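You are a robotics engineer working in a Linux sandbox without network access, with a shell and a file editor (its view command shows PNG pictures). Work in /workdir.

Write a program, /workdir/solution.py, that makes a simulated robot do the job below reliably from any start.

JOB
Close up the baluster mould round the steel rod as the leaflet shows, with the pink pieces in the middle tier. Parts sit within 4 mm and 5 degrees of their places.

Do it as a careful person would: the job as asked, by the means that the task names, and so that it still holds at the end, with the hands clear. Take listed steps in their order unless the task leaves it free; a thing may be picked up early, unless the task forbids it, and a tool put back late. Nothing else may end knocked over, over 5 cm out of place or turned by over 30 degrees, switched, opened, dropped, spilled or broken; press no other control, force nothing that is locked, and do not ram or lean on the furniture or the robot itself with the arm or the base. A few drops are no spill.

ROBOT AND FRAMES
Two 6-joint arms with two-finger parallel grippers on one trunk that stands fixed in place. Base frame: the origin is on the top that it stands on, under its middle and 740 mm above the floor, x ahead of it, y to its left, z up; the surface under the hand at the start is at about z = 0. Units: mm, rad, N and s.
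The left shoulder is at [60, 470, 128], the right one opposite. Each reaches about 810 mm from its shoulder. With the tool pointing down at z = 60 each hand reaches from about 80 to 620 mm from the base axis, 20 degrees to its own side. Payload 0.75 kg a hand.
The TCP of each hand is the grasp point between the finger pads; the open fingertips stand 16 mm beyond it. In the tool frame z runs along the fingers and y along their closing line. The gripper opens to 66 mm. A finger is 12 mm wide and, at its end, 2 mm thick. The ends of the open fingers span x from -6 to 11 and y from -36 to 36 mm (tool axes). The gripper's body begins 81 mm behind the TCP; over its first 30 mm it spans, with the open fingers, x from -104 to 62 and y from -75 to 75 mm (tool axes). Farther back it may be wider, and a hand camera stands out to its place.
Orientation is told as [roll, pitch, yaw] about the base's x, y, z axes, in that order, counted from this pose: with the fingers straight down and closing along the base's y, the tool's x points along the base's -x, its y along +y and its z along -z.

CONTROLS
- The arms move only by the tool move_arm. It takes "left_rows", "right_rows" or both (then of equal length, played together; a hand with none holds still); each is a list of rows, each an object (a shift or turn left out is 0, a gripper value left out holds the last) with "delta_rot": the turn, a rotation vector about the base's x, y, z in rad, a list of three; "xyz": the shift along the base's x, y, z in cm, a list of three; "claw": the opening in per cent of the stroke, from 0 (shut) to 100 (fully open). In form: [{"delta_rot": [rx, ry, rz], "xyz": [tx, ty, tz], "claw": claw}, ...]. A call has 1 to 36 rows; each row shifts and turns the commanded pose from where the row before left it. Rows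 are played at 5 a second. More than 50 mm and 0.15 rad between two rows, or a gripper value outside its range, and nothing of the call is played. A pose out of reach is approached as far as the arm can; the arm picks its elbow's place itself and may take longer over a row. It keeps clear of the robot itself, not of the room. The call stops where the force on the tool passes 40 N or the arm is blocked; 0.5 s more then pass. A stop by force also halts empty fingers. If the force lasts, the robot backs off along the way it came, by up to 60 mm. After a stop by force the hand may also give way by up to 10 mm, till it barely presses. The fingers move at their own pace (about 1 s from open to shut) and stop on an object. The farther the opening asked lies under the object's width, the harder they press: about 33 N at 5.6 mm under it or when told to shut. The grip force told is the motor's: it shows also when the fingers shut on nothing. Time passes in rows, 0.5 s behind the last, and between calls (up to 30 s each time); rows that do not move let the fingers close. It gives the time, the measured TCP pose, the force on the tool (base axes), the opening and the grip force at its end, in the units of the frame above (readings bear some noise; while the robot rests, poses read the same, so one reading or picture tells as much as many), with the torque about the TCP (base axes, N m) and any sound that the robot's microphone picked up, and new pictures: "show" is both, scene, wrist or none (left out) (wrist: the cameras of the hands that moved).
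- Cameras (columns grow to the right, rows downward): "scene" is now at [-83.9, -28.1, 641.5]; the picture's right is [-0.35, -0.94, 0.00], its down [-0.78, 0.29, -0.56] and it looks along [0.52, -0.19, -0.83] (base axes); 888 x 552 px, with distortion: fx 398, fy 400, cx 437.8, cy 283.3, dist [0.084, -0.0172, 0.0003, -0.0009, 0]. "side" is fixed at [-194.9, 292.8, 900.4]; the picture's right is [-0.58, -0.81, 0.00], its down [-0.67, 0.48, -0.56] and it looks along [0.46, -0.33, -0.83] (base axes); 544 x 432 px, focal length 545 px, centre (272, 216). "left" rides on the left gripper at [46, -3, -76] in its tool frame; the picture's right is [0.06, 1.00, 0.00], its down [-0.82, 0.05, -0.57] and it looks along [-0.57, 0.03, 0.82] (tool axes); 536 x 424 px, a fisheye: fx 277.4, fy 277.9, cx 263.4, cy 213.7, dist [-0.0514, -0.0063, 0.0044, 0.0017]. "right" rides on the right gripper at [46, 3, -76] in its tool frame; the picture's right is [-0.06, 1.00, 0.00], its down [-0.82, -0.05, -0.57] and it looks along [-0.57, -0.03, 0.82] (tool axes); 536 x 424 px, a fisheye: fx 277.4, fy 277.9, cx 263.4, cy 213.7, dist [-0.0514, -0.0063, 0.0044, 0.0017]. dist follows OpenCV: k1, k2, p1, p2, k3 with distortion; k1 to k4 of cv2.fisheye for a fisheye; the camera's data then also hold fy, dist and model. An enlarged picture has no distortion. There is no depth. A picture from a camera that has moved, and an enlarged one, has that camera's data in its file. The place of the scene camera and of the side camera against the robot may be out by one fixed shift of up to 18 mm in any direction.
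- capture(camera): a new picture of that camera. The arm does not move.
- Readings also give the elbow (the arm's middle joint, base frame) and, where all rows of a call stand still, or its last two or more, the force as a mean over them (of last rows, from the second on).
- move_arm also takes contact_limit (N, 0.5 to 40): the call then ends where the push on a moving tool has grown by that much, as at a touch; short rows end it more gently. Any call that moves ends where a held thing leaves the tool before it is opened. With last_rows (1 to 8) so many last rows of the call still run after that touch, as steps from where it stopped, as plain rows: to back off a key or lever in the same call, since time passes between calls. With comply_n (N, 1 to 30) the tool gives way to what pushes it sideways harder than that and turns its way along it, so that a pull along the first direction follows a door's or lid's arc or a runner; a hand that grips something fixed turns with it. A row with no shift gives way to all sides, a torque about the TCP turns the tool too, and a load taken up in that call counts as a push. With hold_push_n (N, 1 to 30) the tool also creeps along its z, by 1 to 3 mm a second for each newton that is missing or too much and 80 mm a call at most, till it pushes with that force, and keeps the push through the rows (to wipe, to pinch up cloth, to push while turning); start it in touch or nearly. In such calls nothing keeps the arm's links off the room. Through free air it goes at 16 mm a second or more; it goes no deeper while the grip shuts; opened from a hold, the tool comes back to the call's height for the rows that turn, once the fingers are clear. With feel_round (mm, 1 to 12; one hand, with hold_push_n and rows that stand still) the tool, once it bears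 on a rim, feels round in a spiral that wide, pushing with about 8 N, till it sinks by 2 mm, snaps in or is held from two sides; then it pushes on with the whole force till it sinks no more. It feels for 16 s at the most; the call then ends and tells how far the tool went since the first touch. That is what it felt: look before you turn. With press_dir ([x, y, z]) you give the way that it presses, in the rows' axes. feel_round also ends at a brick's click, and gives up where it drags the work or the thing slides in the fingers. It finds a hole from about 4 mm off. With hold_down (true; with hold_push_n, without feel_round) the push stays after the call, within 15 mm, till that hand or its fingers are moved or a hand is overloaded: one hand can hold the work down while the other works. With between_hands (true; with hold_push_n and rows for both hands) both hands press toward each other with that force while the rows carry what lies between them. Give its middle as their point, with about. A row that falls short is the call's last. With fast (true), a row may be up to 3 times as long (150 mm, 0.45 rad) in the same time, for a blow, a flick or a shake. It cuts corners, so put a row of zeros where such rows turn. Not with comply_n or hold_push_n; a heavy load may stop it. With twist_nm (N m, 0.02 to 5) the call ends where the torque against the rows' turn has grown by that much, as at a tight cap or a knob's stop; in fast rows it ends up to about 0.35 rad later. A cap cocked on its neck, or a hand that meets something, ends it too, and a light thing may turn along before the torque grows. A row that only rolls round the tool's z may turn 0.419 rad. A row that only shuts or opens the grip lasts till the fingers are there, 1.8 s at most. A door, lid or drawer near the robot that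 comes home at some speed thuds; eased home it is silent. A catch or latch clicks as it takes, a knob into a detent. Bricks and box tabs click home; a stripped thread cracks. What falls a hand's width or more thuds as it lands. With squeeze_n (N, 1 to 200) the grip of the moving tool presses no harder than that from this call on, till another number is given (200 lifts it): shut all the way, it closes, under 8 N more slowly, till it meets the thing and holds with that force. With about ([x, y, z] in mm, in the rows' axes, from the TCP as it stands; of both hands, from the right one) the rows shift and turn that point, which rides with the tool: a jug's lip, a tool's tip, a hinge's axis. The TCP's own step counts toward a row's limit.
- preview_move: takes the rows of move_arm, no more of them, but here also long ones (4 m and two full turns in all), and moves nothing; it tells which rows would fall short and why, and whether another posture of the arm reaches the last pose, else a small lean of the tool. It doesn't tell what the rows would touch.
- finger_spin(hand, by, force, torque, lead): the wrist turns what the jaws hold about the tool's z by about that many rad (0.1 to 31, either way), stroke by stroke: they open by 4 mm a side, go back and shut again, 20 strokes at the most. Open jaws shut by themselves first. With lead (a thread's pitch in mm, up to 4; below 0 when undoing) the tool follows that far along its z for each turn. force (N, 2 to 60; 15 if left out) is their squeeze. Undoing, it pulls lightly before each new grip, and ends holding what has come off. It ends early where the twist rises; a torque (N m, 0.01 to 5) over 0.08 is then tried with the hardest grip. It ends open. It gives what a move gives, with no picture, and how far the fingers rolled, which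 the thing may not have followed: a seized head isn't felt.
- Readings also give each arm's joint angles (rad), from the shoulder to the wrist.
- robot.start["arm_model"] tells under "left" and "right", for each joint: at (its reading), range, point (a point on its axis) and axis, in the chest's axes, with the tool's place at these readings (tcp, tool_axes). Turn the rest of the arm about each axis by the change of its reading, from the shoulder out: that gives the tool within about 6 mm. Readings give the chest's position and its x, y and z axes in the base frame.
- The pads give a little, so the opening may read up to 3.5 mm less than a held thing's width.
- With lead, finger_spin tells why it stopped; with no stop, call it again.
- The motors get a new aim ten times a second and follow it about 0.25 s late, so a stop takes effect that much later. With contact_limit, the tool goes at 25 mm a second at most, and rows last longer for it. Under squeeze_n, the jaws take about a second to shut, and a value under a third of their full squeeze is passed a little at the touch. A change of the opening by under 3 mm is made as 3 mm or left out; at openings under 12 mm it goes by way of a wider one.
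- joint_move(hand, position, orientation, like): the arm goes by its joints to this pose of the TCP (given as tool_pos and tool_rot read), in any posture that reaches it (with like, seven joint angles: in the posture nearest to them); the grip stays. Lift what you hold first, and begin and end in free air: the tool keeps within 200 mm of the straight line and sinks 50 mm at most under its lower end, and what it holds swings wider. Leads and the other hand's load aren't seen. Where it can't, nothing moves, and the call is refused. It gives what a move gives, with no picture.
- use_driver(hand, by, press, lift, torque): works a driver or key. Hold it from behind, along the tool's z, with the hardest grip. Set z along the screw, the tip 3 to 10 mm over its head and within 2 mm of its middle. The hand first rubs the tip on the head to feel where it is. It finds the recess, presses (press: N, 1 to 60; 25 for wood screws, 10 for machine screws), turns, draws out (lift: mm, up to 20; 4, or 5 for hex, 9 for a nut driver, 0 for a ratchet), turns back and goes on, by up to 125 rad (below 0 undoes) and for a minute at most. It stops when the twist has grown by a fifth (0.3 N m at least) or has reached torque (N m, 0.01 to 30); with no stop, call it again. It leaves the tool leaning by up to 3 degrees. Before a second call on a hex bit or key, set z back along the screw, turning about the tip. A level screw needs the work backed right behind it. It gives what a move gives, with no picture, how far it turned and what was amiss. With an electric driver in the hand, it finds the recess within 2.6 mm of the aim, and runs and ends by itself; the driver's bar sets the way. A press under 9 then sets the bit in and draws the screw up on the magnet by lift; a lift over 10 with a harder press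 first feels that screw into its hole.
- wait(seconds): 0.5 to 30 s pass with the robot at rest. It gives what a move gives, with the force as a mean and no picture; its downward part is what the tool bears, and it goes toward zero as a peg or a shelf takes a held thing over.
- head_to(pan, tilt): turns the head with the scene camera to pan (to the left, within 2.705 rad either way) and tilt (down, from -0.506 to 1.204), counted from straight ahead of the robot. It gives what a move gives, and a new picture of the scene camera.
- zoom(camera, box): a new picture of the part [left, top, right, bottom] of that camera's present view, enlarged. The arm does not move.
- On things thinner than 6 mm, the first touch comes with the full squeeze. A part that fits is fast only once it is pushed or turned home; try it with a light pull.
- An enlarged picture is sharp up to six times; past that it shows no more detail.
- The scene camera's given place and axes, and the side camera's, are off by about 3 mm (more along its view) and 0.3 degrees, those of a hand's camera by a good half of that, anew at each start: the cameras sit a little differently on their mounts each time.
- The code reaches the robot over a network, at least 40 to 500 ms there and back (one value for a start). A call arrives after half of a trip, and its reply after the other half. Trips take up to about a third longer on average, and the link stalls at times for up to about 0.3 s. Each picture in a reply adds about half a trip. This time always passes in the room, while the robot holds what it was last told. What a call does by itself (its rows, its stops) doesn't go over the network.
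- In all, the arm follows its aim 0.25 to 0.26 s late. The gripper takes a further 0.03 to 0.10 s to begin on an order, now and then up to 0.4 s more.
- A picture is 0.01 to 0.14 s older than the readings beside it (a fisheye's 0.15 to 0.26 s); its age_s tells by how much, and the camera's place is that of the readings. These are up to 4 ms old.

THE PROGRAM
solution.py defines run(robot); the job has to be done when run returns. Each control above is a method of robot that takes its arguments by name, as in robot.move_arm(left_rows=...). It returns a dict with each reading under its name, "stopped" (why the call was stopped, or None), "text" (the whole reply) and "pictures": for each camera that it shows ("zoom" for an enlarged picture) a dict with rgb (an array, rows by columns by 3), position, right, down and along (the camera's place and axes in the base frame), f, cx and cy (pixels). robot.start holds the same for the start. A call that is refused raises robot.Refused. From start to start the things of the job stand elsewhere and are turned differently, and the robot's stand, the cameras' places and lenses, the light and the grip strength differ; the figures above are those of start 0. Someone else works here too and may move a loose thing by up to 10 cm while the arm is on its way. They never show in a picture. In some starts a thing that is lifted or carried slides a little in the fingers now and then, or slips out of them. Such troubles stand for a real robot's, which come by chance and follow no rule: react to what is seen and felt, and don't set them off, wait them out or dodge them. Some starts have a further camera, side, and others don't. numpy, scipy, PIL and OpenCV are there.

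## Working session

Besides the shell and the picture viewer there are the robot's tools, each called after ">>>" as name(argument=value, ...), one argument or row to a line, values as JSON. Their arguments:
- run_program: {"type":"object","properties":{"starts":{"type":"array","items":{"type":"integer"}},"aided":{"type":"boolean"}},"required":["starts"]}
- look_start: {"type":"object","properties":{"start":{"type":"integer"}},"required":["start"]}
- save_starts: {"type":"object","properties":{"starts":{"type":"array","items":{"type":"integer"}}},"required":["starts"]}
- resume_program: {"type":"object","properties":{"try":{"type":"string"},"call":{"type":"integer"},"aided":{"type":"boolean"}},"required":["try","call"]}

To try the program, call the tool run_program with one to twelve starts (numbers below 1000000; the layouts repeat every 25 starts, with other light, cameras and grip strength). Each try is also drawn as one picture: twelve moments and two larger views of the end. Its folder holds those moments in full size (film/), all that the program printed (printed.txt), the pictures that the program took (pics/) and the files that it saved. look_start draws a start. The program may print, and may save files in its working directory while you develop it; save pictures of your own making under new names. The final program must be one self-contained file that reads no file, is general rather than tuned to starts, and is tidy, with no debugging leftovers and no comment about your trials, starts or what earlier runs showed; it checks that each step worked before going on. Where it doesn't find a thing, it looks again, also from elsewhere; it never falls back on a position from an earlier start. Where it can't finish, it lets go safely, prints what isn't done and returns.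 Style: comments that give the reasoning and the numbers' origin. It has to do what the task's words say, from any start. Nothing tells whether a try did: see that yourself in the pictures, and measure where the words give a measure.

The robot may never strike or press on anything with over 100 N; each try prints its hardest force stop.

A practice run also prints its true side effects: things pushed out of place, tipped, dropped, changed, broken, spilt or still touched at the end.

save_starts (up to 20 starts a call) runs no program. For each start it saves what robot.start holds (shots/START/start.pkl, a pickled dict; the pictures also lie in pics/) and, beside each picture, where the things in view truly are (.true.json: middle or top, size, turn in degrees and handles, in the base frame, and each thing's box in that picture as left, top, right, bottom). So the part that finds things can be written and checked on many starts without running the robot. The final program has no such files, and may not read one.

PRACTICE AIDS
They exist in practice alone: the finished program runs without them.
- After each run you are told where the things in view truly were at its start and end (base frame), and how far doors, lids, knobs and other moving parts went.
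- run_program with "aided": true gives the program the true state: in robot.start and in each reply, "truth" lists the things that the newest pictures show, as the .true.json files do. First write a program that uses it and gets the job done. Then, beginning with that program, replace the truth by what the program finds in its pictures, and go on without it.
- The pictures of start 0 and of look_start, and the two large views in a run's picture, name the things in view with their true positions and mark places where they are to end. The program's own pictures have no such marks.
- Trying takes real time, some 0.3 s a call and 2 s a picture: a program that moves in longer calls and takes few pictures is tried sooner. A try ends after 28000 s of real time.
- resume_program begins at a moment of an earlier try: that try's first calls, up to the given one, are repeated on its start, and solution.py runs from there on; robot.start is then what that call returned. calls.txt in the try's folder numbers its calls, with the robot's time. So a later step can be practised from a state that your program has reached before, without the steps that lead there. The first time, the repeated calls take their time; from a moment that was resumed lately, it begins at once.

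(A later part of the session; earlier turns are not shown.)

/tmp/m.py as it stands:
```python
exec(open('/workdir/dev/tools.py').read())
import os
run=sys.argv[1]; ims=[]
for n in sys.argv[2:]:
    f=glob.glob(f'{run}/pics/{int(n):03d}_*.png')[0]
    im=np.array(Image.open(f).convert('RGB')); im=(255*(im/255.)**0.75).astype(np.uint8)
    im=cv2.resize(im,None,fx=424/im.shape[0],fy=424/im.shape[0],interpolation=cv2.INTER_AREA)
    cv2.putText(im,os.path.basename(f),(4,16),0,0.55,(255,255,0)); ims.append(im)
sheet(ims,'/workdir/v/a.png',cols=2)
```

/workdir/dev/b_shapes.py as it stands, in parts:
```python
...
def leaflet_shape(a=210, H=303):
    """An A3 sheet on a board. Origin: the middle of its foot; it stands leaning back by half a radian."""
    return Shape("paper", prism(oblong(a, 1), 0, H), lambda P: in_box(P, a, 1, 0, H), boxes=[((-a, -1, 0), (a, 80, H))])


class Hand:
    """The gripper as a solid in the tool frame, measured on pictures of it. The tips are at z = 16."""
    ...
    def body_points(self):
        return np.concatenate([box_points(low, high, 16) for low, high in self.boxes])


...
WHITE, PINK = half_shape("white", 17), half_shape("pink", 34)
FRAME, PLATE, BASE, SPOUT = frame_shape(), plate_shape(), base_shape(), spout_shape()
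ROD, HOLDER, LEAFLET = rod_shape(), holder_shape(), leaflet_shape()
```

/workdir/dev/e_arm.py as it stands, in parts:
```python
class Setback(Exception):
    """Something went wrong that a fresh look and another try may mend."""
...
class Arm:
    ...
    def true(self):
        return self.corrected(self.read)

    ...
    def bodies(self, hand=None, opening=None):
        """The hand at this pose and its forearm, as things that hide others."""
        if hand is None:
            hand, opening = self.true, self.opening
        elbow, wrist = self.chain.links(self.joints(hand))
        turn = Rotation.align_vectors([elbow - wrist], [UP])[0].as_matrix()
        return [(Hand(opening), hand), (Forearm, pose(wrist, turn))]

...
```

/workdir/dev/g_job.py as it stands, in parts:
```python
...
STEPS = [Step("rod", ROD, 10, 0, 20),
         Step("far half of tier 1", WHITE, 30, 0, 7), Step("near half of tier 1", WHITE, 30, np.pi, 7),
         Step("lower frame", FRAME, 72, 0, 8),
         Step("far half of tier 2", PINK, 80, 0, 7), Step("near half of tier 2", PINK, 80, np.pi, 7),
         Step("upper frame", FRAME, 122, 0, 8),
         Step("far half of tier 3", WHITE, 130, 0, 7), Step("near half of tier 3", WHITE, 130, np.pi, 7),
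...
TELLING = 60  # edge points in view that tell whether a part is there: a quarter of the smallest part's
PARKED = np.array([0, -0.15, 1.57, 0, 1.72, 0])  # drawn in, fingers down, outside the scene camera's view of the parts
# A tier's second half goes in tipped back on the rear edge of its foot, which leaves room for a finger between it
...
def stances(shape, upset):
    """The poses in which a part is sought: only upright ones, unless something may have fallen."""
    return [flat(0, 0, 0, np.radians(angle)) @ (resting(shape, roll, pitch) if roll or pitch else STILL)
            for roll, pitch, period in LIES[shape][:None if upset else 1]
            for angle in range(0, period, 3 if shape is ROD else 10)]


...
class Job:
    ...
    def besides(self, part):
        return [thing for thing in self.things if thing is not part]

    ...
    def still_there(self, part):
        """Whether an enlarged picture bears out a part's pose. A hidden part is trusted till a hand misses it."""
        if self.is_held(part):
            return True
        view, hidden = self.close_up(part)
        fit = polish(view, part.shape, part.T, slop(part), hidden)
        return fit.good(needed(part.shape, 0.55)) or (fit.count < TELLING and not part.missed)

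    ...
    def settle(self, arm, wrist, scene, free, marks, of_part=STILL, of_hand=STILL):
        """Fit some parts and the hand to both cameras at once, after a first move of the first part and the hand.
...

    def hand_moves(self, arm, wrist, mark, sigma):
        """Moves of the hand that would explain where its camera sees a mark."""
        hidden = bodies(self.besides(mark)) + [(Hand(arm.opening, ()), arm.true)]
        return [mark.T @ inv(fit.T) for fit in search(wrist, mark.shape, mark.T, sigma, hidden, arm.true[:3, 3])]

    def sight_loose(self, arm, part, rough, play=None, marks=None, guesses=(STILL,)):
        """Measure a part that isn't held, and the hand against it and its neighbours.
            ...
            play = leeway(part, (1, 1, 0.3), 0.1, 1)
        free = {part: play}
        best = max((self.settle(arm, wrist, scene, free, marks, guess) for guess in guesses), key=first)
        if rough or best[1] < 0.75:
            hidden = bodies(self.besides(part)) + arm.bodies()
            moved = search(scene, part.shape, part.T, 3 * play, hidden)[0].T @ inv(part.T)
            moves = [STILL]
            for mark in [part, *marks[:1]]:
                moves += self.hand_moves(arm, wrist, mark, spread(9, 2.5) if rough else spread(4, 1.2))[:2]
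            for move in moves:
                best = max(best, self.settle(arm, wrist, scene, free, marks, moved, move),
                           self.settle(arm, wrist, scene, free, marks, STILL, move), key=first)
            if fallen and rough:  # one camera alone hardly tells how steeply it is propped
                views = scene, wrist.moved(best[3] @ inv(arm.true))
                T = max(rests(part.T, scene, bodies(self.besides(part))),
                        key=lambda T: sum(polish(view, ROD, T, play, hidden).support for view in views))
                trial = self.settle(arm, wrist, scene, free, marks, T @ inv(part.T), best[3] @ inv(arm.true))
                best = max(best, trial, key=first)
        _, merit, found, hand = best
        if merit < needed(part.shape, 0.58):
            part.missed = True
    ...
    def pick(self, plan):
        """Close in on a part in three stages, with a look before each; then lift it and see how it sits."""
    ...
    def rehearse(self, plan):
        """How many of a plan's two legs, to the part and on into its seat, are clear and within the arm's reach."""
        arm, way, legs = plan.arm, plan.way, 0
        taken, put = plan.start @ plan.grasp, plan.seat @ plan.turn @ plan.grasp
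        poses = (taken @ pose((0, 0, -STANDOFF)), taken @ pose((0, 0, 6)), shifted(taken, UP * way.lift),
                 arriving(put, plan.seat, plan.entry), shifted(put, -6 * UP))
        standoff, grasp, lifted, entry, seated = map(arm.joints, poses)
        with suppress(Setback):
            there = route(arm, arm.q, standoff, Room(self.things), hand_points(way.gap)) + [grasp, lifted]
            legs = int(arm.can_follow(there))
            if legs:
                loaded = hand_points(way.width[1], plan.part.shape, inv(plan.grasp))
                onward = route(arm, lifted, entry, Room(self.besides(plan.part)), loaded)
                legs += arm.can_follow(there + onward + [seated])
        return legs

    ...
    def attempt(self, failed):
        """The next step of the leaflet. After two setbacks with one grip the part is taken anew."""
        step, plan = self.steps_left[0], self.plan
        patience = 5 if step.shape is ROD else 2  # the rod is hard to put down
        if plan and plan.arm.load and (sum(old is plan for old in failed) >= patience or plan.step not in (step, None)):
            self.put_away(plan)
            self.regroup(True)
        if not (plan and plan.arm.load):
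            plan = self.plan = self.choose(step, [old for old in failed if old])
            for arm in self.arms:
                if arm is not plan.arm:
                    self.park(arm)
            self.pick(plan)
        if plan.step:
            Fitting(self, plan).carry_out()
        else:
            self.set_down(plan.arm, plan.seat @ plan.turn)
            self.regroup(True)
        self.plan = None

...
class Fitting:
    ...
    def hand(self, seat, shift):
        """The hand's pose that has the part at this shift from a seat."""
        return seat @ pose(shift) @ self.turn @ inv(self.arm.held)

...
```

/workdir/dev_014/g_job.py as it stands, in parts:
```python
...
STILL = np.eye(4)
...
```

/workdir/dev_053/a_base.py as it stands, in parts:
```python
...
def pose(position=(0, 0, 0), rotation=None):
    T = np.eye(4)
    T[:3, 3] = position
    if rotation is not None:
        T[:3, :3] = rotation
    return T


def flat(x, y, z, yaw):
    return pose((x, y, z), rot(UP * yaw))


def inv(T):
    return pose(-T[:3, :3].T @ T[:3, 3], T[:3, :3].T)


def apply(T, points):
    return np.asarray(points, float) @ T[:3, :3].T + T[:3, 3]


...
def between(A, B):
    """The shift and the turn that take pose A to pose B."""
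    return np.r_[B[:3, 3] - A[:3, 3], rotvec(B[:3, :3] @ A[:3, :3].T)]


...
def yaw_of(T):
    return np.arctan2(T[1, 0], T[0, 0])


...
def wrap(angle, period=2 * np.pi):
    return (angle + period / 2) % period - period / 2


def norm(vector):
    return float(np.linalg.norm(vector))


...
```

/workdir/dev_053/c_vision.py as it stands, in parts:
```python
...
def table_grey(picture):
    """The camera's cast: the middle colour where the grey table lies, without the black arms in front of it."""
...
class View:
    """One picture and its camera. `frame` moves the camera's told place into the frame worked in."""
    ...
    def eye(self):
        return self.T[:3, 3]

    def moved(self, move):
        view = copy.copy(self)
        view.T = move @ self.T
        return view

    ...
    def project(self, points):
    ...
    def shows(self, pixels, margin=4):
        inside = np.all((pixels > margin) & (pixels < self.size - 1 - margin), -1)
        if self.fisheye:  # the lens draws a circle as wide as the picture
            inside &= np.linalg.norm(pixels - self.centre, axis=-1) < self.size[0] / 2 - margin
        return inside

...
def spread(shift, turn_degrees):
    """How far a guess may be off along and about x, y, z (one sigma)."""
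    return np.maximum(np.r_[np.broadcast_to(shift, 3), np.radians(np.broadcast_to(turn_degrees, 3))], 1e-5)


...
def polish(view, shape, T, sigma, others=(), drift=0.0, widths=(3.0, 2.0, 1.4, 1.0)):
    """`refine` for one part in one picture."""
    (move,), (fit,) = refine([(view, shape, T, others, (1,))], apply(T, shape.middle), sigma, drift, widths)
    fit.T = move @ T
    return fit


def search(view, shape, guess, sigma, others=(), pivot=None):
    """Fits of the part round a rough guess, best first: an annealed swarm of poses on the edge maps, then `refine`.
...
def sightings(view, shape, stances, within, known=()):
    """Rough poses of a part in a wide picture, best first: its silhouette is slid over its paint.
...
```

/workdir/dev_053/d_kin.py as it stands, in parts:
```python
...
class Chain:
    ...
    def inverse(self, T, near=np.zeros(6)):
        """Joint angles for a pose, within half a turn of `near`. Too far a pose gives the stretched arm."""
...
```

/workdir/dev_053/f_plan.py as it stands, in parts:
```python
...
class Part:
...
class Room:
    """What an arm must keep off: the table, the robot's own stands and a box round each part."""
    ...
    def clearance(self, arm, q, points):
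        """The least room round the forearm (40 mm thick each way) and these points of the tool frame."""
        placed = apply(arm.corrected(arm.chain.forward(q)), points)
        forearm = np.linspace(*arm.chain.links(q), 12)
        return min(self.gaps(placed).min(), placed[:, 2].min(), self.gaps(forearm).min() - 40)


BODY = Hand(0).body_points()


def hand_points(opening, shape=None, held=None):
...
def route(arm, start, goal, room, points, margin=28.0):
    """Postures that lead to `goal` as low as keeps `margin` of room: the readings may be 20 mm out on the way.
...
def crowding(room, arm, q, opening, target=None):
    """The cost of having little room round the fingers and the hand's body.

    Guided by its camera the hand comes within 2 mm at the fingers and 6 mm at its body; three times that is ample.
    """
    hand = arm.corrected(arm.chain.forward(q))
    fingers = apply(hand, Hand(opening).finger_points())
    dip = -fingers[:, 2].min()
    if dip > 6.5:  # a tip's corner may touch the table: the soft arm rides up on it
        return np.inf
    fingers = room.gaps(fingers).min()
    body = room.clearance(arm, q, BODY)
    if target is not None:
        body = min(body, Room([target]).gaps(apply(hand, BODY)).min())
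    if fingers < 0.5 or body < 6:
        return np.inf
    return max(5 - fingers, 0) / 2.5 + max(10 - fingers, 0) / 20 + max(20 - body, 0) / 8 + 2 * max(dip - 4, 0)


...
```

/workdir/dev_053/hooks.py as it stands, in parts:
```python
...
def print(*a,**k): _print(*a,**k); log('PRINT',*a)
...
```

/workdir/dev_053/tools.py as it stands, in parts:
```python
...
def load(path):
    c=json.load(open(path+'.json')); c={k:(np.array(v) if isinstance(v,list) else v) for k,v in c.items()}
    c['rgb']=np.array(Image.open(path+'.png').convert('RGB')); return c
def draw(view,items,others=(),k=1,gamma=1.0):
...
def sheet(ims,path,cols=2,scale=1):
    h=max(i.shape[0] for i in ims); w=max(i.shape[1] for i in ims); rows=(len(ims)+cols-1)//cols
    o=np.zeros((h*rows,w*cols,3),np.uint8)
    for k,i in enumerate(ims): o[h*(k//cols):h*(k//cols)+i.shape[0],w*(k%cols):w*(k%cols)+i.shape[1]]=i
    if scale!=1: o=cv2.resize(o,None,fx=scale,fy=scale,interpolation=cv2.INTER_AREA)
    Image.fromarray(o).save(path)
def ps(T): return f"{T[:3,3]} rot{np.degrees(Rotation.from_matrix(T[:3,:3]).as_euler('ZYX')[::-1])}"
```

```bash
cd /workdir; python3 - <<'E'
exec(open('/workdir/dev/ed.txt').read())
Ed('b_shapes.py').rep('''    """An A3 sheet on a board. Origin: the middle of its foot; it stands leaning back by half a radian."""''','''    """A sheet of about A3. Origin: the middle of its foot; it stands leaning back by half a radian."""''')
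g=Ed('g_job.py')
g.rep('''        standoff, grasp, lifted, entry, seated = map(arm.joints, poses)
        with suppress(Setback):
''','''        standoff, grasp, lifted, entry, seated = map(arm.joints, poses)
        room = Room(self.besides(plan.part))
        if min(room.clearance(arm, q, BODY) for q in np.linspace(standoff, grasp, 6)[:-1]) < STRAY:
            return legs  # closing in, the hand's body would brush the stack or a neighbour
        with suppress(Setback):
''')
g.rep('''route(arm, lifted, entry, Room(self.besides(plan.part)), loaded)''','''route(arm, lifted, entry, room, loaded)''')
g.rep('''            self.pick(plan)
        if plan.step:
''','''            self.pick(plan)
            if not self.still_there(self.stack[-1]):
                raise Setback(f"the {self.stack[-1].name} on the stack has moved")
        if plan.step:
''')
f=Ed('f_plan.py')
f.rep('''BODY = Hand(0).body_points()
''','''BODY = Hand(0).body_points()
STRAY = 6  # mm that the hand's body may be off while its camera guides the fingers
''')
f.rep('''    Guided by its camera the hand comes within 2 mm at the fingers and 6 mm at its body; three times that is ample.
''','''    Guided by its camera the hand comes within 2 mm at the fingers and STRAY at its body; three times that is ample.
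''')
f.rep('fingers < 0.5 or body < 6:','fingers < 0.5 or body < STRAY:')
E
cat runs/053_start250/printed.txt; awk '{print $1,$2,$4}' runs/053_start250/calls.txt | grep -n "capture\|head_to" | head -40; ls runs/053_start250/pics | grep -v json | sort -n | grep scene | tr '\n' ' '
```

```text
setback: the white half isn't where it should be
setback: it left the fingers
setback: the white half isn't where it should be
setback: the white half isn't where it should be
setback: the fingers shut to 0.0 mm on the white half
setback: the white half isn't where it should be
setback: the white half isn't where it should be
setback: the white half isn't where it should be
setback: it left the fingers
the mould is closed
3:3 14.1 capture
5:5 17.8 capture
103:103 168.4 capture
408:408 787.8 capture
515:515 982.9 capture
537:537 1018.3 capture
556:556 1052.8 capture
581:581 1102.0 capture
593:593 1126.4 capture
612:612 1158.6 capture
628:628 1185.2 capture
656:656 1248.9 capture
766:766 1524.5 capture
000_scene.png 005_scene.png 007_scene.png 125_scene.png 456_scene.png 567_scene.png 589_scene.png 608_scene.png 633_scene.png 645_scene.png 664_scene.png 680_scene.png 709_scene.png 822_scene.png 
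```

```bash
cd /workdir; ls runs/053_start250/pics | grep -v json | sort -n | awk -F_ '$1>=535 && $1<=712' | grep -v zoom | tr '\n' ' '
```

```text
537_left.png 541_left.png 547_left.png 550_left.png 553_left.png 567_scene.png 574_left.png 577_left.png 580_left.png 589_scene.png 593_left.png 596_left.png 599_left.png 608_scene.png 613_left.png 616_left.png 621_left.png 633_scene.png 637_left.png 645_scene.png 649_left.png 652_left.png 656_left.png 664_scene.png 668_left.png 672_left.png 680_scene.png 684_left.png 687_left.png 692_left.png 698_left.png 709_scene.png 
```

```bash
cd /workdir; python3 /tmp/m.py runs/053_start250 553 554 580 581 621 622 656 657 672 673
```

```text
(no output)
```

View /workdir/v/a.png

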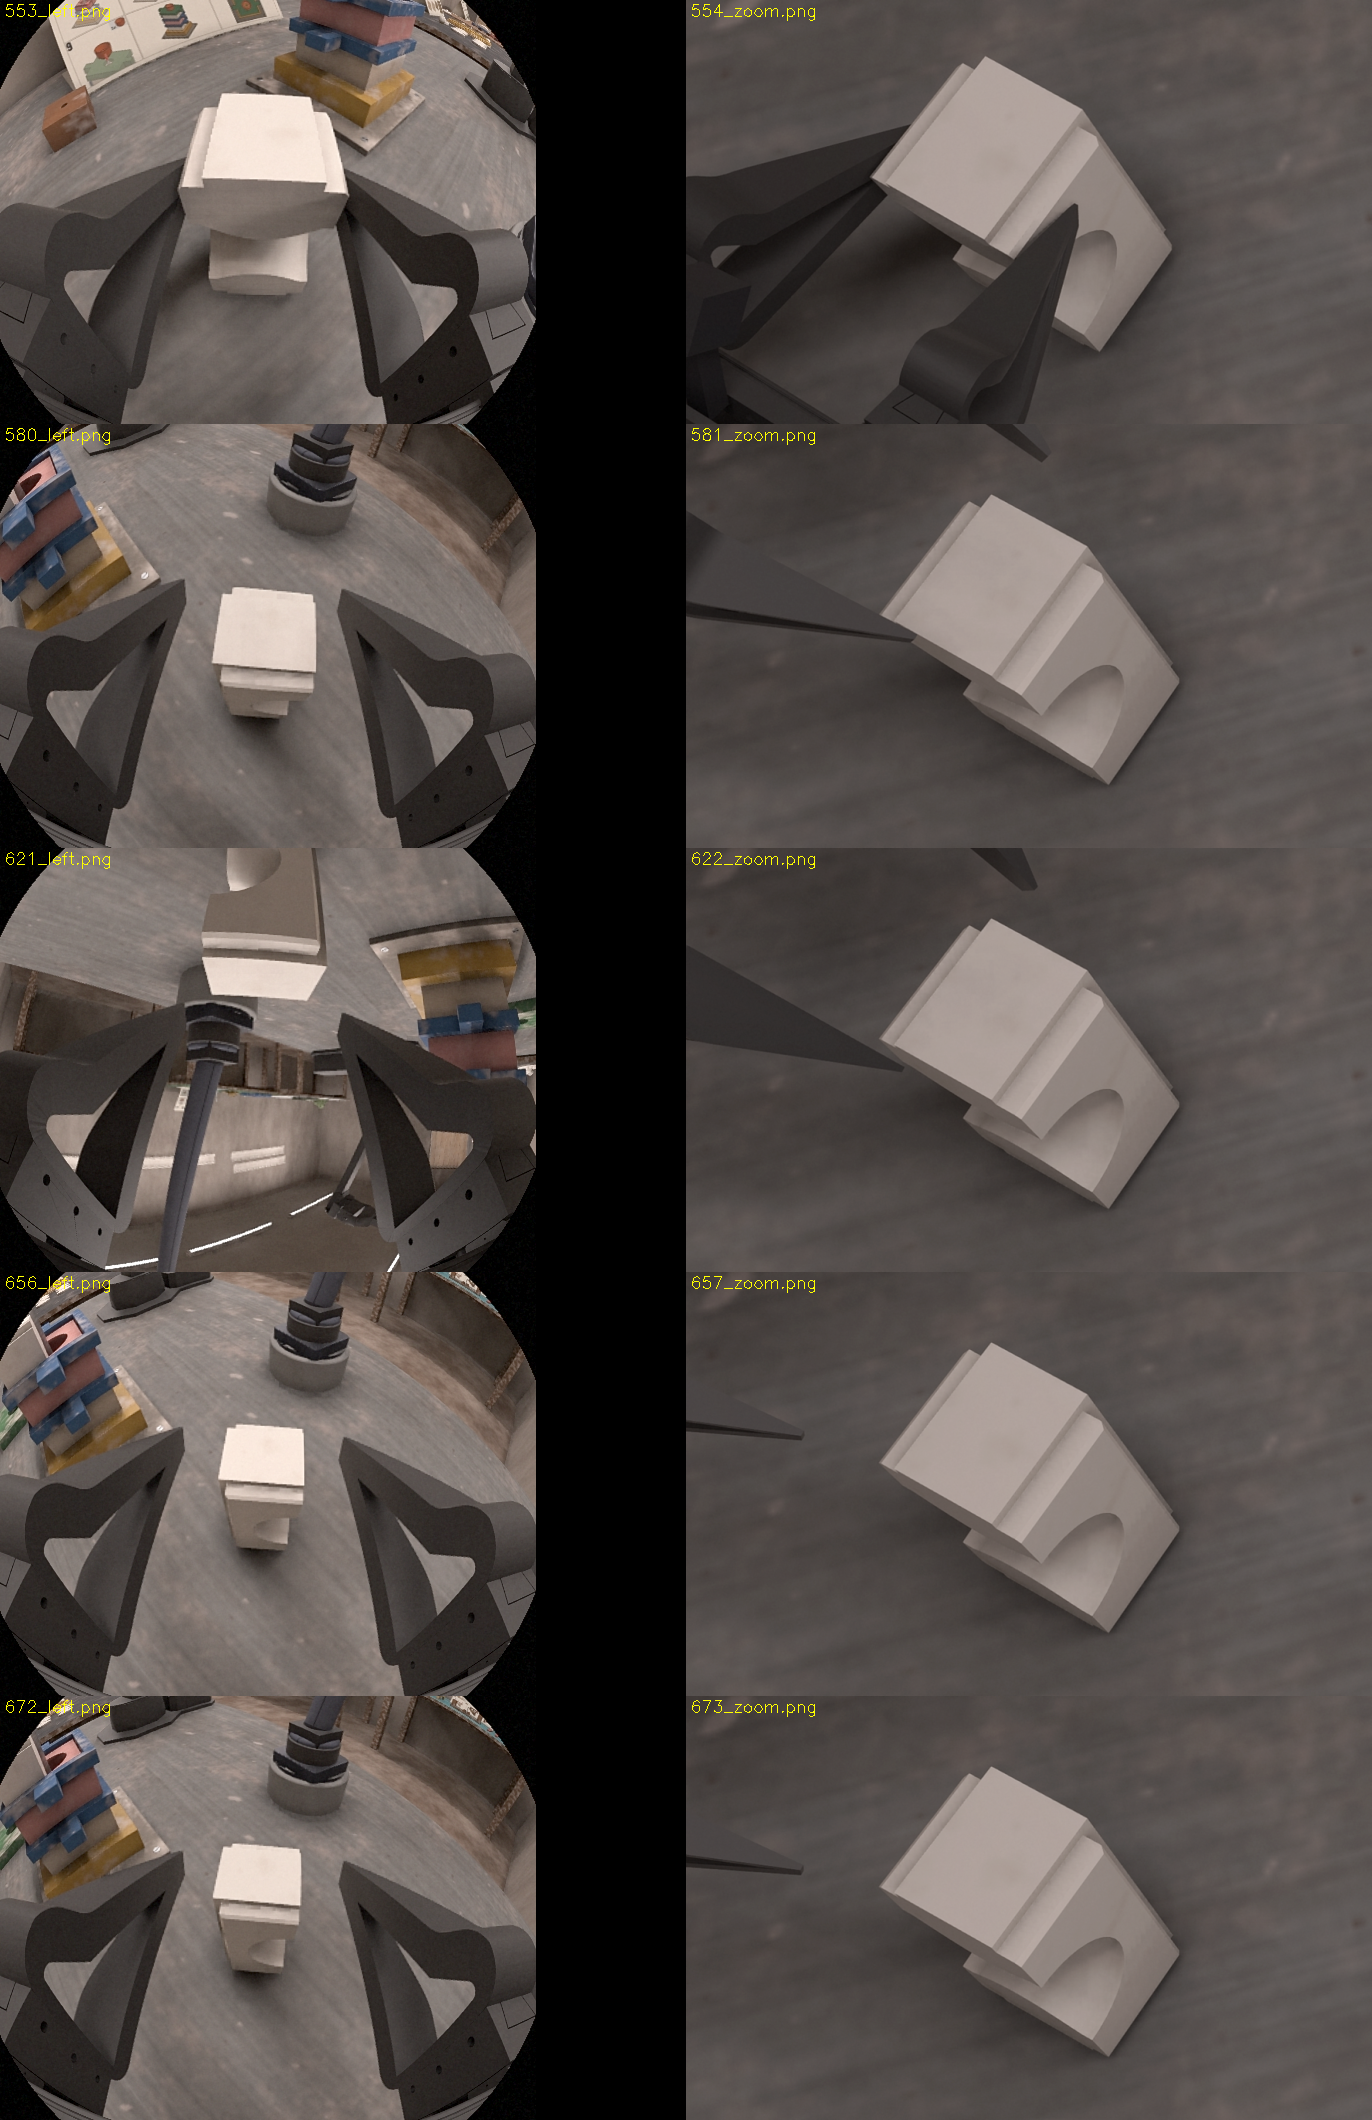

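```bash
cd /workdir; ls runs/053_start250/pics | grep -v json | sort -n | awk -F_ '$1>=553 && $1<=700' | tr '\n' ' '; cat > /tmp/r250.py <<'E'
exec(open('/workdir/dev/tools.py').read())
P='runs/053_start250/pics/'
g=table_grey(load(P+'000_scene')); v=View(load(P+'005_scene'),grey=g)
T=sightings(v,BASE,stances(BASE,False),on_table)[0][1]
T=search(View(load(P+'006_zoom'),grey=g),BASE,T,spread(10,(1,1,6)),[])[0].T
frame=flat(T[0,3],T[1,3],0,yaw_of(T))@inv(T)
w=View(load(P+'664_scene'),frame,g); z=View(load(P+'673_zoom'),frame,g)
S=[(s,T) for s,T in sightings(w,WHITE,stances(WHITE,True),on_table) if z.shows(z.project(apply(T,WHITE.middle)[None])).all()]
fits=[]
for s,T in S[:25]:
    f=search(z,WHITE,T,spread((6,6,0.6),(0.3,0.3,6)))[0]; fits.append(f); print(f'{s:.2f}',ps(T),'->',f'{f.support:.2f}/{f.count}',np.round(apply(f.T,WHITE.middle),1),np.round(f.T[2,:3],2),round(np.degrees(np.arctan2(f.T[1,1],f.T[0,1]))))
fits.sort(key=lambda f:-f.support)
sheet([draw(z,[(WHITE,f.T)]) for f in fits[:4]],'v/a.png',cols=2,scale=0.7)
E
python3 /tmp/r250.py
```

```text
553_left.png 554_zoom.png 562_zoom.png 563_zoom.png 564_zoom.png 565_zoom.png 566_zoom.png 567_scene.png 568_zoom.png 569_zoom.png 570_zoom.png 574_left.png 575_zoom.png 577_left.png 578_zoom.png 580_left.png 581_zoom.png 584_zoom.png 585_zoom.png 586_zoom.png 587_zoom.png 588_zoom.png 589_scene.png 593_left.png 594_zoom.png 596_left.png 597_zoom.png 599_left.png 600_zoom.png 603_zoom.png 604_zoom.png 605_zoom.png 606_zoom.png 607_zoom.png 608_scene.png 613_left.png 614_zoom.png 616_left.png 617_zoom.png 621_left.png 622_zoom.png 628_zoom.png 629_zoom.png 630_zoom.png 631_zoom.png 632_zoom.png 633_scene.png 637_left.png 638_zoom.png 640_zoom.png 641_zoom.png 642_zoom.png 643_zoom.png 644_zoom.png 645_scene.png 649_left.png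 650_zoom.png 652_left.png 653_zoom.png 656_left.png 657_zoom.png 659_zoom.png 660_zoom.png 661_zoom.png 662_zoom.png 663_zoom.png 664_scene.png 668_left.png 669_zoom.png 672_left.png 673_zoom.png 675_zoom.png 676_zoom.png 677_zoom.png 678_zoom.png 679_zoom.png 680_scene.png 684_left.png 685_zoom.png 687_left.png 688_zoom.png 692_left.png 693_zoom.png 698_left.png 699_zoom.png 0.90 [178.39 151.87  50.03] rot[   0.   90. -140.] -> 0.87/388 [170.9 119.8  49.3] [-1.  0.  0.] -45
0.89 [171.69 153.44  50.03] rot[   0.   90. -130.] -> 0.87/388 [170.9 119.8  49.3] [-1.  0.  0.] -45
0.87 [177.08 151.75  50.03] rot[   0.   90. -140.] -> 0.87/388 [170.9 119.8  49.3] [-1.  0.  0.] -45
0.86 [203.82 115.32  50.03] rot[  0.  90. 130.] -> 0.22/477 [171.1 122.2  49.9] [-1. -0. -0.] -140
0.86 [173.   153.56  50.03] rot[   0.   90. -130.] -> 0.87/388 [170.9 119.8  49.3] [-1.  0.  0.] -45
0.86 [166.81  86.31  50.03] rot[ 0. 90. 40.] -> 0.35/417 [170.8 119.7  49.6] [-1. -0. -0.] 135
0.85 [167.37  87.32  50.03] rot[ 0. 90. 40.] -> 0.17/417 [169.5 119.6  50.2] [-1. -0. -0.] 126
0.84 [202.05 108.38  50.03] rot[  0.  90. 120.] -> 0.27/367 [169.6 119.1  50.3] [-1.    0.   -0.01] -151
0.84 [173.15  86.94  50.03] rot[ 0. 90. 50.] -> 0.35/417 [170.8 119.7  49.6] [-1. -0. -0.] 135
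0.84 [167.79 153.94  50.03] rot[   0.   90. -120.] -> 0.87/388 [170.9 119.8  49.3] [-1.  0.  0.] -45
0.83 [184.02 150.49  50.03] rot[   0.   90. -150.] -> 0.87/388 [170.9 119.8  49.3] [-1.  0.  0.] -45
0.83 [172.6   85.93  50.03] rot[ 0. 90. 50.] -> 0.35/417 [170.8 119.7  49.6] [-1. -0. -0.] 135
0.83 [205.28 119.61  50.03] rot[  0.  90. 140.] -> 0.26/477 [166.8 122.4  49.9] [-1.  0. -0.] -134
0.82 [162.66  87.5   50.03] rot[ 0. 90. 30.] -> 0.18/417 [168.5 121.1  50. ] [-1.    0.01  0.  ] 130
0.82 [142.4  130.69  50.03] rot[  0.  90. -60.] -> 0.21/233 [173.8 120.5  50. ] [-1.   -0.   -0.01] 25
0.81 [203.36 108.5   50.03] rot[  0.  90. 120.] -> 0.26/367 [169.8 118.6  50.2] [-1.    0.   -0.01] -153
0.81 [205.13 115.44  50.03] rot[  0.  90. 130.] -> 0.21/477 [170.8 122.   49.7] [-1. -0. -0.] -140
0.81 [184.19 150.18  50.03] rot[   0.   90. -150.] -> 0.87/388 [170.9 119.8  49.3] [-1.  0.  0.] -45
0.81 [139.15 123.93  50.03] rot[  0.  90. -50.] -> 0.22/320 [169.7 114.2  50.2] [-1.    0.01 -0.01] 46
0.81 [162.82  87.19  50.03] rot[ 0. 90. 30.] -> 0.18/417 [168.6 121.1  50. ] [-1.    0.01  0.  ] 130
0.80 [140.25 117.95  50.03] rot[  0.  90. -40.] -> 0.22/320 [169.7 114.2  50.1] [-1.    0.01 -0.01] 46
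0.80 [178.52  86.26  50.03] rot[ 0. 90. 60.] -> 0.32/417 [167.6 122.6  49.9] [-1.    0.01 -0.  ] 136
0.80 [167.23 152.93  50.03] rot[   0.   90. -120.] -> 0.87/388 [170.9 119.8  49.3] [-1.  0.  0.] -45
0.79 [144.34 134.68  50.03] rot[  0.  90. -70.] -> 0.28/321 [173.3 118.9  49.8] [-1.  0.  0.] 23
0.79 [159.22  90.96  50.03] rot[ 0. 90. 20.] -> 0.17/386 [175.4 117.1  50.1] [-1.  0.  0.] 111<sys>:0: UserWarning: Gimbal lock detected. Setting third angle to zero since it is not possible to uniquely determine all angles.
```

View /workdir/v/a.png

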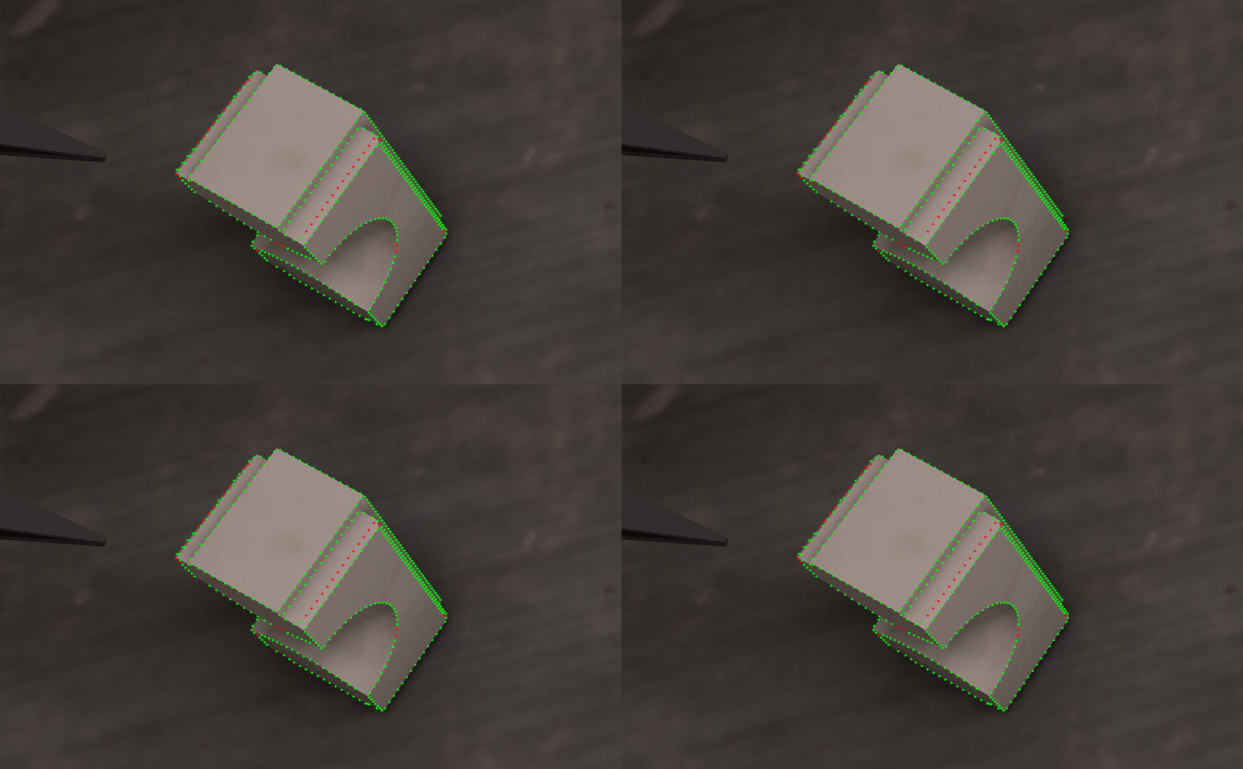

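```bash
cd /workdir; cat > /tmp/r250b.py <<'E'
src=open('/tmp/r250.py').read(); exec(src[:src.index('w=View')])
import warnings; warnings.simplefilter('ignore')
base=flat(T[0,3],T[1,3],0,wrap(yaw_of(T),np.pi)%-np.pi)
z=View(load(P+'673_zoom'),frame,g)
half=search(z,WHITE,pose((178.39,151.87,50.03),Rotation.from_euler('ZYX',(-140,90,0),degrees=True).as_matrix()),spread((6,6,0.6),(0.3,0.3,6)))[0].T
stack=[(BASE,base)]+[(s.shape,base@flat(0,0,s.height,s.turn)) for s in STEPS[:7]]
gl=table_grey(load(P+'000_left'))
CAM=pose((46,-3,-76),Rotation.from_matrix(np.array([[0.06,1,0],[-0.82,0.05,-0.57],[-0.57,0.03,0.82]]).T).as_matrix())
ims=[]
for n in (574,577,580,593,596,599,613,616,621,637,649,652,656,668,672,684,687,692):
    v=View(load(P+f'{n}_left'),grey=gl); hand=v.T@inv(CAM)
    out=[]
    for sg in (spread(9,2.5),spread(16,4)):
        fs=search(v,WHITE,half,sg,[(Hand(60,()),hand)],hand[:3,3]); f=fs[0]
        mv=half@inv(f.T); d=between(hand,mv@hand)*[1,1,1,57.3,57.3,57.3]
        b=polish(v.moved(mv),BASE,base,spread(3,1),stack[1:]+[(WHITE,half),(Hand(60,()),mv@hand)])
        out.append(f'{f.support:.2f}/{f.count} {np.round(d)} base {b.support:.2f}/{b.count}')
    print(n,' | '.join(out))
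    if n in (574,580,613,637,656,672): ims.append(draw(v.moved(mv),[(WHITE,half),stack[0],stack[4]],stack[1:]+[(Hand(60,()),mv@hand)]))
sheet(ims,'v/a.png',cols=3)
E
python3 /tmp/r250b.py
```

```text
574 0.34/305 [14. 17. -5. -7.  6.  6.] base 0.46/228 | 0.36/303 [13. 22. -5. -8.  7.  8.] base 0.47/242
577 0.29/309 [  6.   6. -24.   1.   2.   4.] base 0.48/163 | 0.26/331 [ -8.  30. -10.  -6.  -7.  -4.] base 0.22/176
580 0.80/235 [-6. -8. 13. -2.  3.  6.] base 0.84/137 | 0.70/186 [-12. -12.  23.   6.  -7.   7.] base 0.39/146
593 0.34/309 [ 6.  4. -4.  5. -3.  4.] base 0.45/163 | 0.33/313 [ 6.  9. -4. -2.  3.  6.] base 0.54/223
596 0.32/307 [ 1.  2.  1. -0.  2.  5.] base 0.48/202 | 0.31/308 [ 1.  3.  1. -0.  2.  6.] base 0.49/198
599 0.57/193 [ -9. -13.  14.   9.  -6.   5.] base 0.38/182 | 0.57/193 [ -9. -13.  14.   9.  -6.   6.] base 0.54/249
613 0.38/316 [-7. -4. -3.  2. -1.  5.] base 0.40/216 | 0.39/316 [-9. -5. -4.  2. -1.  5.] base 0.41/216
616 0.38/294 [-4. -1. -6. -2.  2.  3.] base 0.49/200 | 0.37/297 [-4. -0. -6. -1.  2.  4.] base 0.48/204
621 0.94/218 [-8. -7. 10. -3.  3.  6.] base 0.89/184 | 0.33/301 [ 0.  8. -5. -7.  7. 17.] base 0.25/252
637 0.42/300 [10. 18. -5. -5.  5.  6.] base 0.45/232 | 0.43/291 [14. 24. -7. -7.  6.  6.] base 0.50/191
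649 0.38/302 [16. 18. -3. -6.  6.  4.] base 0.43/290 | 0.38/303 [13. 20. -4. -7.  6.  6.] base 0.42/228
652 0.35/309 [ 2. -2.  1.  2.  0.  2.] base 0.51/185 | 0.35/309 [ 2. -1.  1.  2.  1.  4.] base 0.48/184
656 0.32/316 [-0. -4. -0.  3.  0.  2.] base 0.53/187 | 0.32/316 [-1. -4. -0.  3. -0.  3.] base 0.59/155
668 0.79/324 [-6. -7. 13. -2.  2.  6.] base 0.79/145 | 0.33/309 [-1. -1.  6.  5. -1.  7.] base 0.45/255
672 0.32/272 [-11. -12.  -4.   7.  -6.   1.] base 0.37/211 | 0.32/270 [-11. -12.  -4.   7.  -7.   2.] base 0.35/220
684 0.39/304 [ 3. 11. -7. -3.  3.  5.] base 0.47/217 | 0.39/305 [ 2. 13. -7. -4.  3.  6.] base 0.36/204
687 0.38/254 [-4. -2. -2.  1.  1.  3.] base 0.46/197 | 0.38/255 [-4. -3. -3.  1.  1.  2.] base 0.42/199
692 0.93/196 [-7. -6. 10. -2.  3.  6.] base 0.90/184 | 0.38/303 [15. 26.  8.  1.  1. -2.] base 0.31/207
```

View /workdir/v/a.png

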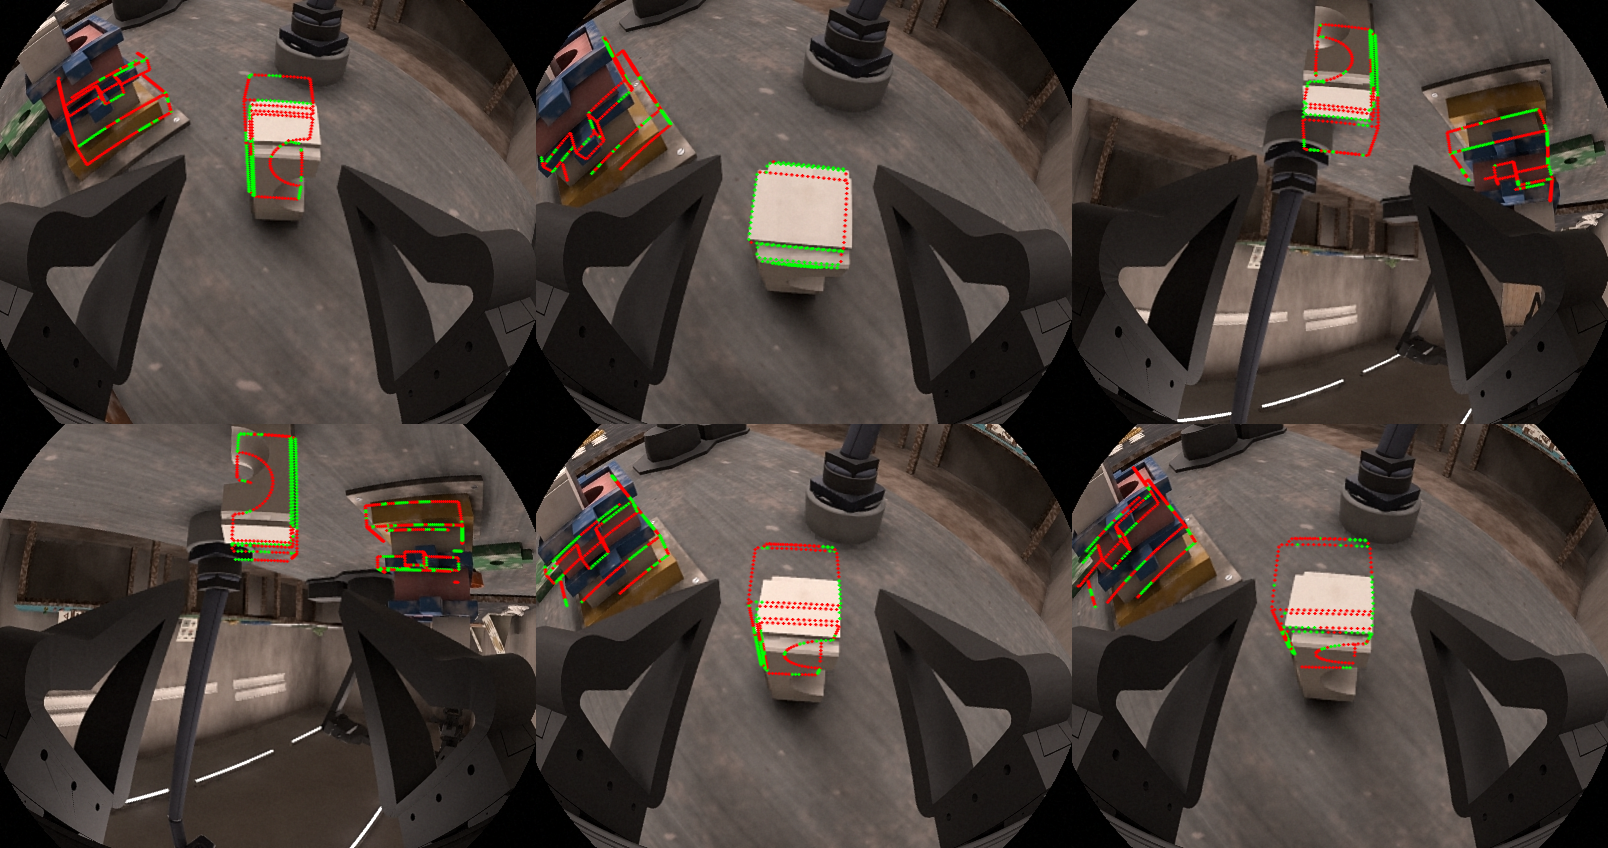

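```bash
cd /workdir; cat > /tmp/r250c.py <<'E'
src=open('/tmp/r250b.py').read(); exec(src[:src.index('ims=[]')])
def ok(hand,mv):
    d=between(hand,mv@hand)*[1,1,1,57.3,57.3,57.3]
    return 'Y' if norm((d-[-7,-7,11.5,-2.3,2.7,6])/[4,4,4,1.5,1.5,1.5])<3.2 else '.'
for n in (574,577,580,593,596,599,613,616,621,637,649,652,656,668,672,684,687,692)[int(sys.argv[1])::2]:
    v=View(load(P+f'{n}_left'),grey=gl); hand=v.T@inv(CAM); H=(Hand(60,()),hand)
    out=[]; t0=time.time()
    for name,(sh,T) in dict(half=(WHITE,half),base=stack[0],fr1=stack[4],pinkF=stack[5],pinkN=stack[6],fr2=stack[7]).items():
        oth=[o for o in stack+[(WHITE,half),H] if o[1] is not T]
        fs=search(v,sh,T,spread(9,2.5),oth,hand[:3,3])
        out.append(name+':'+''.join(ok(hand,T@inv(f.T)) for f in fs))
    t1=time.time(); s=''
    for sh in np.r_[np.eye(3),-np.eye(3)]*14:
        m=pose(sh); fs=search(v.moved(m),WHITE,half,spread(9,2.5),stack+[(H[0],m@hand)],(m@hand)[:3,3]); s+=ok(hand,half@inv(fs[0].T)@m)
    print(n,' '.join(out),'restart',s,f'{t1-t0:.1f} {time.time()-t1:.1f}',flush=True)
E
export OMP_NUM_THREADS=1 OPENBLAS_NUM_THREADS=1; python3 /tmp/r250c.py 0 > /tmp/l0.txt & python3 /tmp/r250c.py 1 > /tmp/l1.txt; wait; cat /tmp/l0.txt /tmp/l1.txt | sort -n
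```

```text
574 half:.... base:.YYY fr1:YYY. pinkF:.... pinkN:.... fr2:YYY. restart ...... 1.6 1.5
577 half:.... base:.... fr1:.... pinkF:.... pinkN:.... fr2:Y... restart ..YYY. 1.4 1.6
580 half:Y... base:.... fr1:.YY. pinkF:. pinkN:.... fr2:. restart ..Y.YY 1.0 1.6
593 half:.... base:.... fr1:YYY. pinkF:.... pinkN:.... fr2:YYY. restart ..Y.Y. 1.6 1.6
596 half:.... base:.... fr1:.... pinkF:.... pinkN:.... fr2:Y... restart ....Y. 1.3 1.5
599 half:.... base:.... fr1:.... pinkF:. pinkN:.... fr2:. restart ..YYY. 1.1 1.4
613 half:.... base:.... fr1:YYY. pinkF:.... pinkN:.... fr2:. restart ..YYY. 1.3 1.3
616 half:.... base:YY.. fr1:YY.. pinkF:.... pinkN:.... fr2:. restart ..YYY. 1.2 1.3
621 half:Y... base:.... fr1:YYY. pinkF:.... pinkN:. fr2:. restart ..Y... 1.0 1.4
637 half:.... base:YYY. fr1:YYY. pinkF:.... pinkN:.... fr2:.... restart Y.YYY. 1.5 1.4
649 half:.... base:.... fr1:Y... pinkF:.... pinkN:.... fr2:YYY. restart ..Y.Y. 1.5 1.4
652 half:.... base:.... fr1:.... pinkF:.... pinkN:.... fr2:Y... restart ..Y... 1.2 1.4
656 half:.... base:.... fr1:.... pinkF:.... pinkN:.... fr2:.YY. restart ....Y. 1.3 1.5
668 half:Y... base:.... fr1:.... pinkF:.... pinkN:.... fr2:YYY. restart ..YYY. 1.5 1.4
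672 half:.... base:.... fr1:.... pinkF:.... pinkN:.... fr2:YYY. restart ..Y.Y. 1.4 1.5
684 half:.... base:.... fr1:.... pinkF:.... pinkN:.... fr2:.... restart ...... 1.6 1.4
687 half:.... base:.... fr1:.... pinkF:.... pinkN:.... fr2:.... restart ..Y... 1.5 1.4
692 half:Y... base:.... fr1:Y... pinkF:.... pinkN:.... fr2:. restart ..YYY. 1.3 1.3
```

```bash
cd /workdir; python3 - <<'E'
exec(open('/workdir/dev/ed.txt').read())
g=Ed('g_job.py')
g.rep('''    def hand_moves(self, arm, wrist, mark, sigma):
        """Moves of the hand that would explain where its camera sees a mark."""
        hidden = bodies(self.besides(mark)) + [(Hand(arm.opening, ()), arm.true)]
        return [mark.T @ inv(fit.T) for fit in search(wrist, mark.shape, mark.T, sigma, hidden, arm.true[:3, 3])]
''','''    def hand_moves(self, arm, wrist, mark, sigma, start=STILL):
        """Moves of the hand, sought round the move `start`, that would explain where its camera sees a mark."""
        hand = start @ arm.true
        hidden = bodies(self.besides(mark)) + [(Hand(arm.opening, ()), hand)]
        fits = search(wrist.moved(start), mark.shape, mark.T, sigma, hidden, hand[:3, 3])
        return [mark.T @ inv(fit.T) @ start for fit in fits]

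    def second_thoughts(self, arm, wrist, part):
        """More moves of the hand: by the frames, whose blue stands out, and by the part from 1.5 sigma off each way.

        A half has so many parallel edges that a search can be caught by a wrong match among them.
        """
        for frame in self.besides(part):
            if frame.shape is FRAME:
                yield from self.hand_moves(arm, wrist, frame, ADRIFT)[:2]
        for shift in np.r_[np.eye(3), -np.eye(3)] * 1.5 * ADRIFT[:3]:
            yield self.hand_moves(arm, wrist, part, ADRIFT, pose(shift))[0]
''')
g.rep('''spread(9, 2.5) if rough else spread(4, 1.2))[:2]''','''ADRIFT if rough else spread(4, 1.2))[:2]''')
g.rep('''            if fallen and rough:  # one camera''','''            if best[1] < 0.7 and part.shape is not ROD:  # one camera agrees at most; the grey rod fits so anyway
                for move in self.second_thoughts(arm, wrist, part):
                    best = max(best, self.settle(arm, wrist, scene, free, marks, STILL, move), key=first)
            if fallen and rough:  # one camera''')
g.rep('''PARKED = np.array''','''ADRIFT = spread(9, 2.5)  # how far a hand may be from where it is thought after a long way
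PARKED = np.array''')
E
cat > /tmp/r250d.py <<'E'
src=open('/tmp/r250b.py').read(); exec(src[:src.index('ims=[]')])
import pickle
class R:
    Refused=Exception
r=R(); r.start=pickle.load(open('shots/0/start.pkl','rb'))
for n in (574,577,580,593,596,599,613,616,621,637,649,652,656,668,672,684,687,692)[int(sys.argv[1])::2]:
  out=[]
  for new in (0,1):
    job=Job(r); arm=job.arms[0]
    if not new: job.second_thoughts=lambda *a:[]
    job.stack=[Part('s',s,T) for s,T in stack]+[Part('w',WHITE,base@flat(0,0,130,0))]; part=Part('half',WHITE,half); job.loose=[part]
    pic=load(P+f'{n}_left'); arm.grey=gl; arm.picture=pic; arm.read=View(pic).T@inv(CAM); arm.opening=60; arm.q=arm.chain.inverse(arm.read)
    arm.look=lambda:arm.last; job.head.close=lambda *b:View(load(P+f'{n+1}_zoom'),frame,g)
    t0=time.time()
    try: job.sight_loose(arm,part,True); res=np.round(arm.error*[1,1,1,57.3,57.3,57.3])
    except Setback: res='rejected'
    out.append(f'{res} {time.time()-t0:.1f}s')
  print(n,' | '.join(out),flush=True)
E
export OMP_NUM_THREADS=1 OPENBLAS_NUM_THREADS=1; python3 /tmp/r250d.py 0 > /tmp/l0.txt & python3 /tmp/r250d.py 1 > /tmp/l1.txt; wait; cat /tmp/l0.txt /tmp/l1.txt | sort -n
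```

```text
574 rejected 2.4s | [-6. -7. 13. -2.  2.  6.] 5.4s
577 [ -2.   4. -32.  -1.  -3.  -1.] 2.2s | [-7. -8. 13. -2.  3.  6.] 5.2s
580 [-6. -8. 12. -2.  2.  7.] 2.3s | [-6. -8. 12. -2.  2.  7.] 2.2s
593 [ 2. -5.  2.  1. -0. -0.] 2.2s | [-7. -7. 13. -3.  2.  6.] 5.4s
596 [ 1.  3.  1. -0.  1.  7.] 2.2s | [-6. -8. 13. -2.  3.  6.] 5.2s
599 [ -9. -13.  14.   8.  -6.   7.] 2.2s | [ -9. -13.  14.   8.  -6.   7.] 2.1s
613 [-8. -7. -3.  3. -1.  4.] 2.4s | [-10.  -6.  10.  -3.   3.   6.] 5.1s
616 [-2.  3. -8.  0.  1.  4.] 2.4s | [-9. -6. 10. -3.  3.  6.] 5.4s
621 [-8. -7. 10. -3.  3.  6.] 2.4s | [-8. -7. 10. -3.  3.  6.] 2.3s
637 [-9. -1. 43.  7.  1. 18.] 2.4s | [-6. -5.  9. -3.  2.  6.] 5.8s
649 [18. 18. -4. -6.  6.  3.] 2.1s | [-5. -6. 12. -2.  2.  6.] 5.5s
652 [ 2. -0.  1.  2.  1.  4.] 2.3s | [-5. -7. 13. -2.  2.  6.] 5.6s
656 [-1. -4.  0.  3.  0.  4.] 2.4s | [-5. -7. 12. -2.  2.  6.] 5.5s
668 [-6. -6. 12. -3.  2.  6.] 2.4s | [-6. -6. 12. -3.  2.  6.] 2.3s
672 [-16.  21. -11.   2.  -8.   7.] 2.3s | [-5. -7. 12. -2.  2.  6.] 5.3s
684 [ 0. -6. -2.  2.  1. -0.] 2.4s | [-9. -5. 10. -3.  3.  6.] 5.6s
687 [-3. -1. -1.  2.  1.  4.] 2.3s | [-8. -6. 11. -3.  3.  6.] 5.4s
692 [-7. -6. 10. -3.  3.  6.] 2.4s | [-7. -6. 10. -3.  3.  6.] 2.4s
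```

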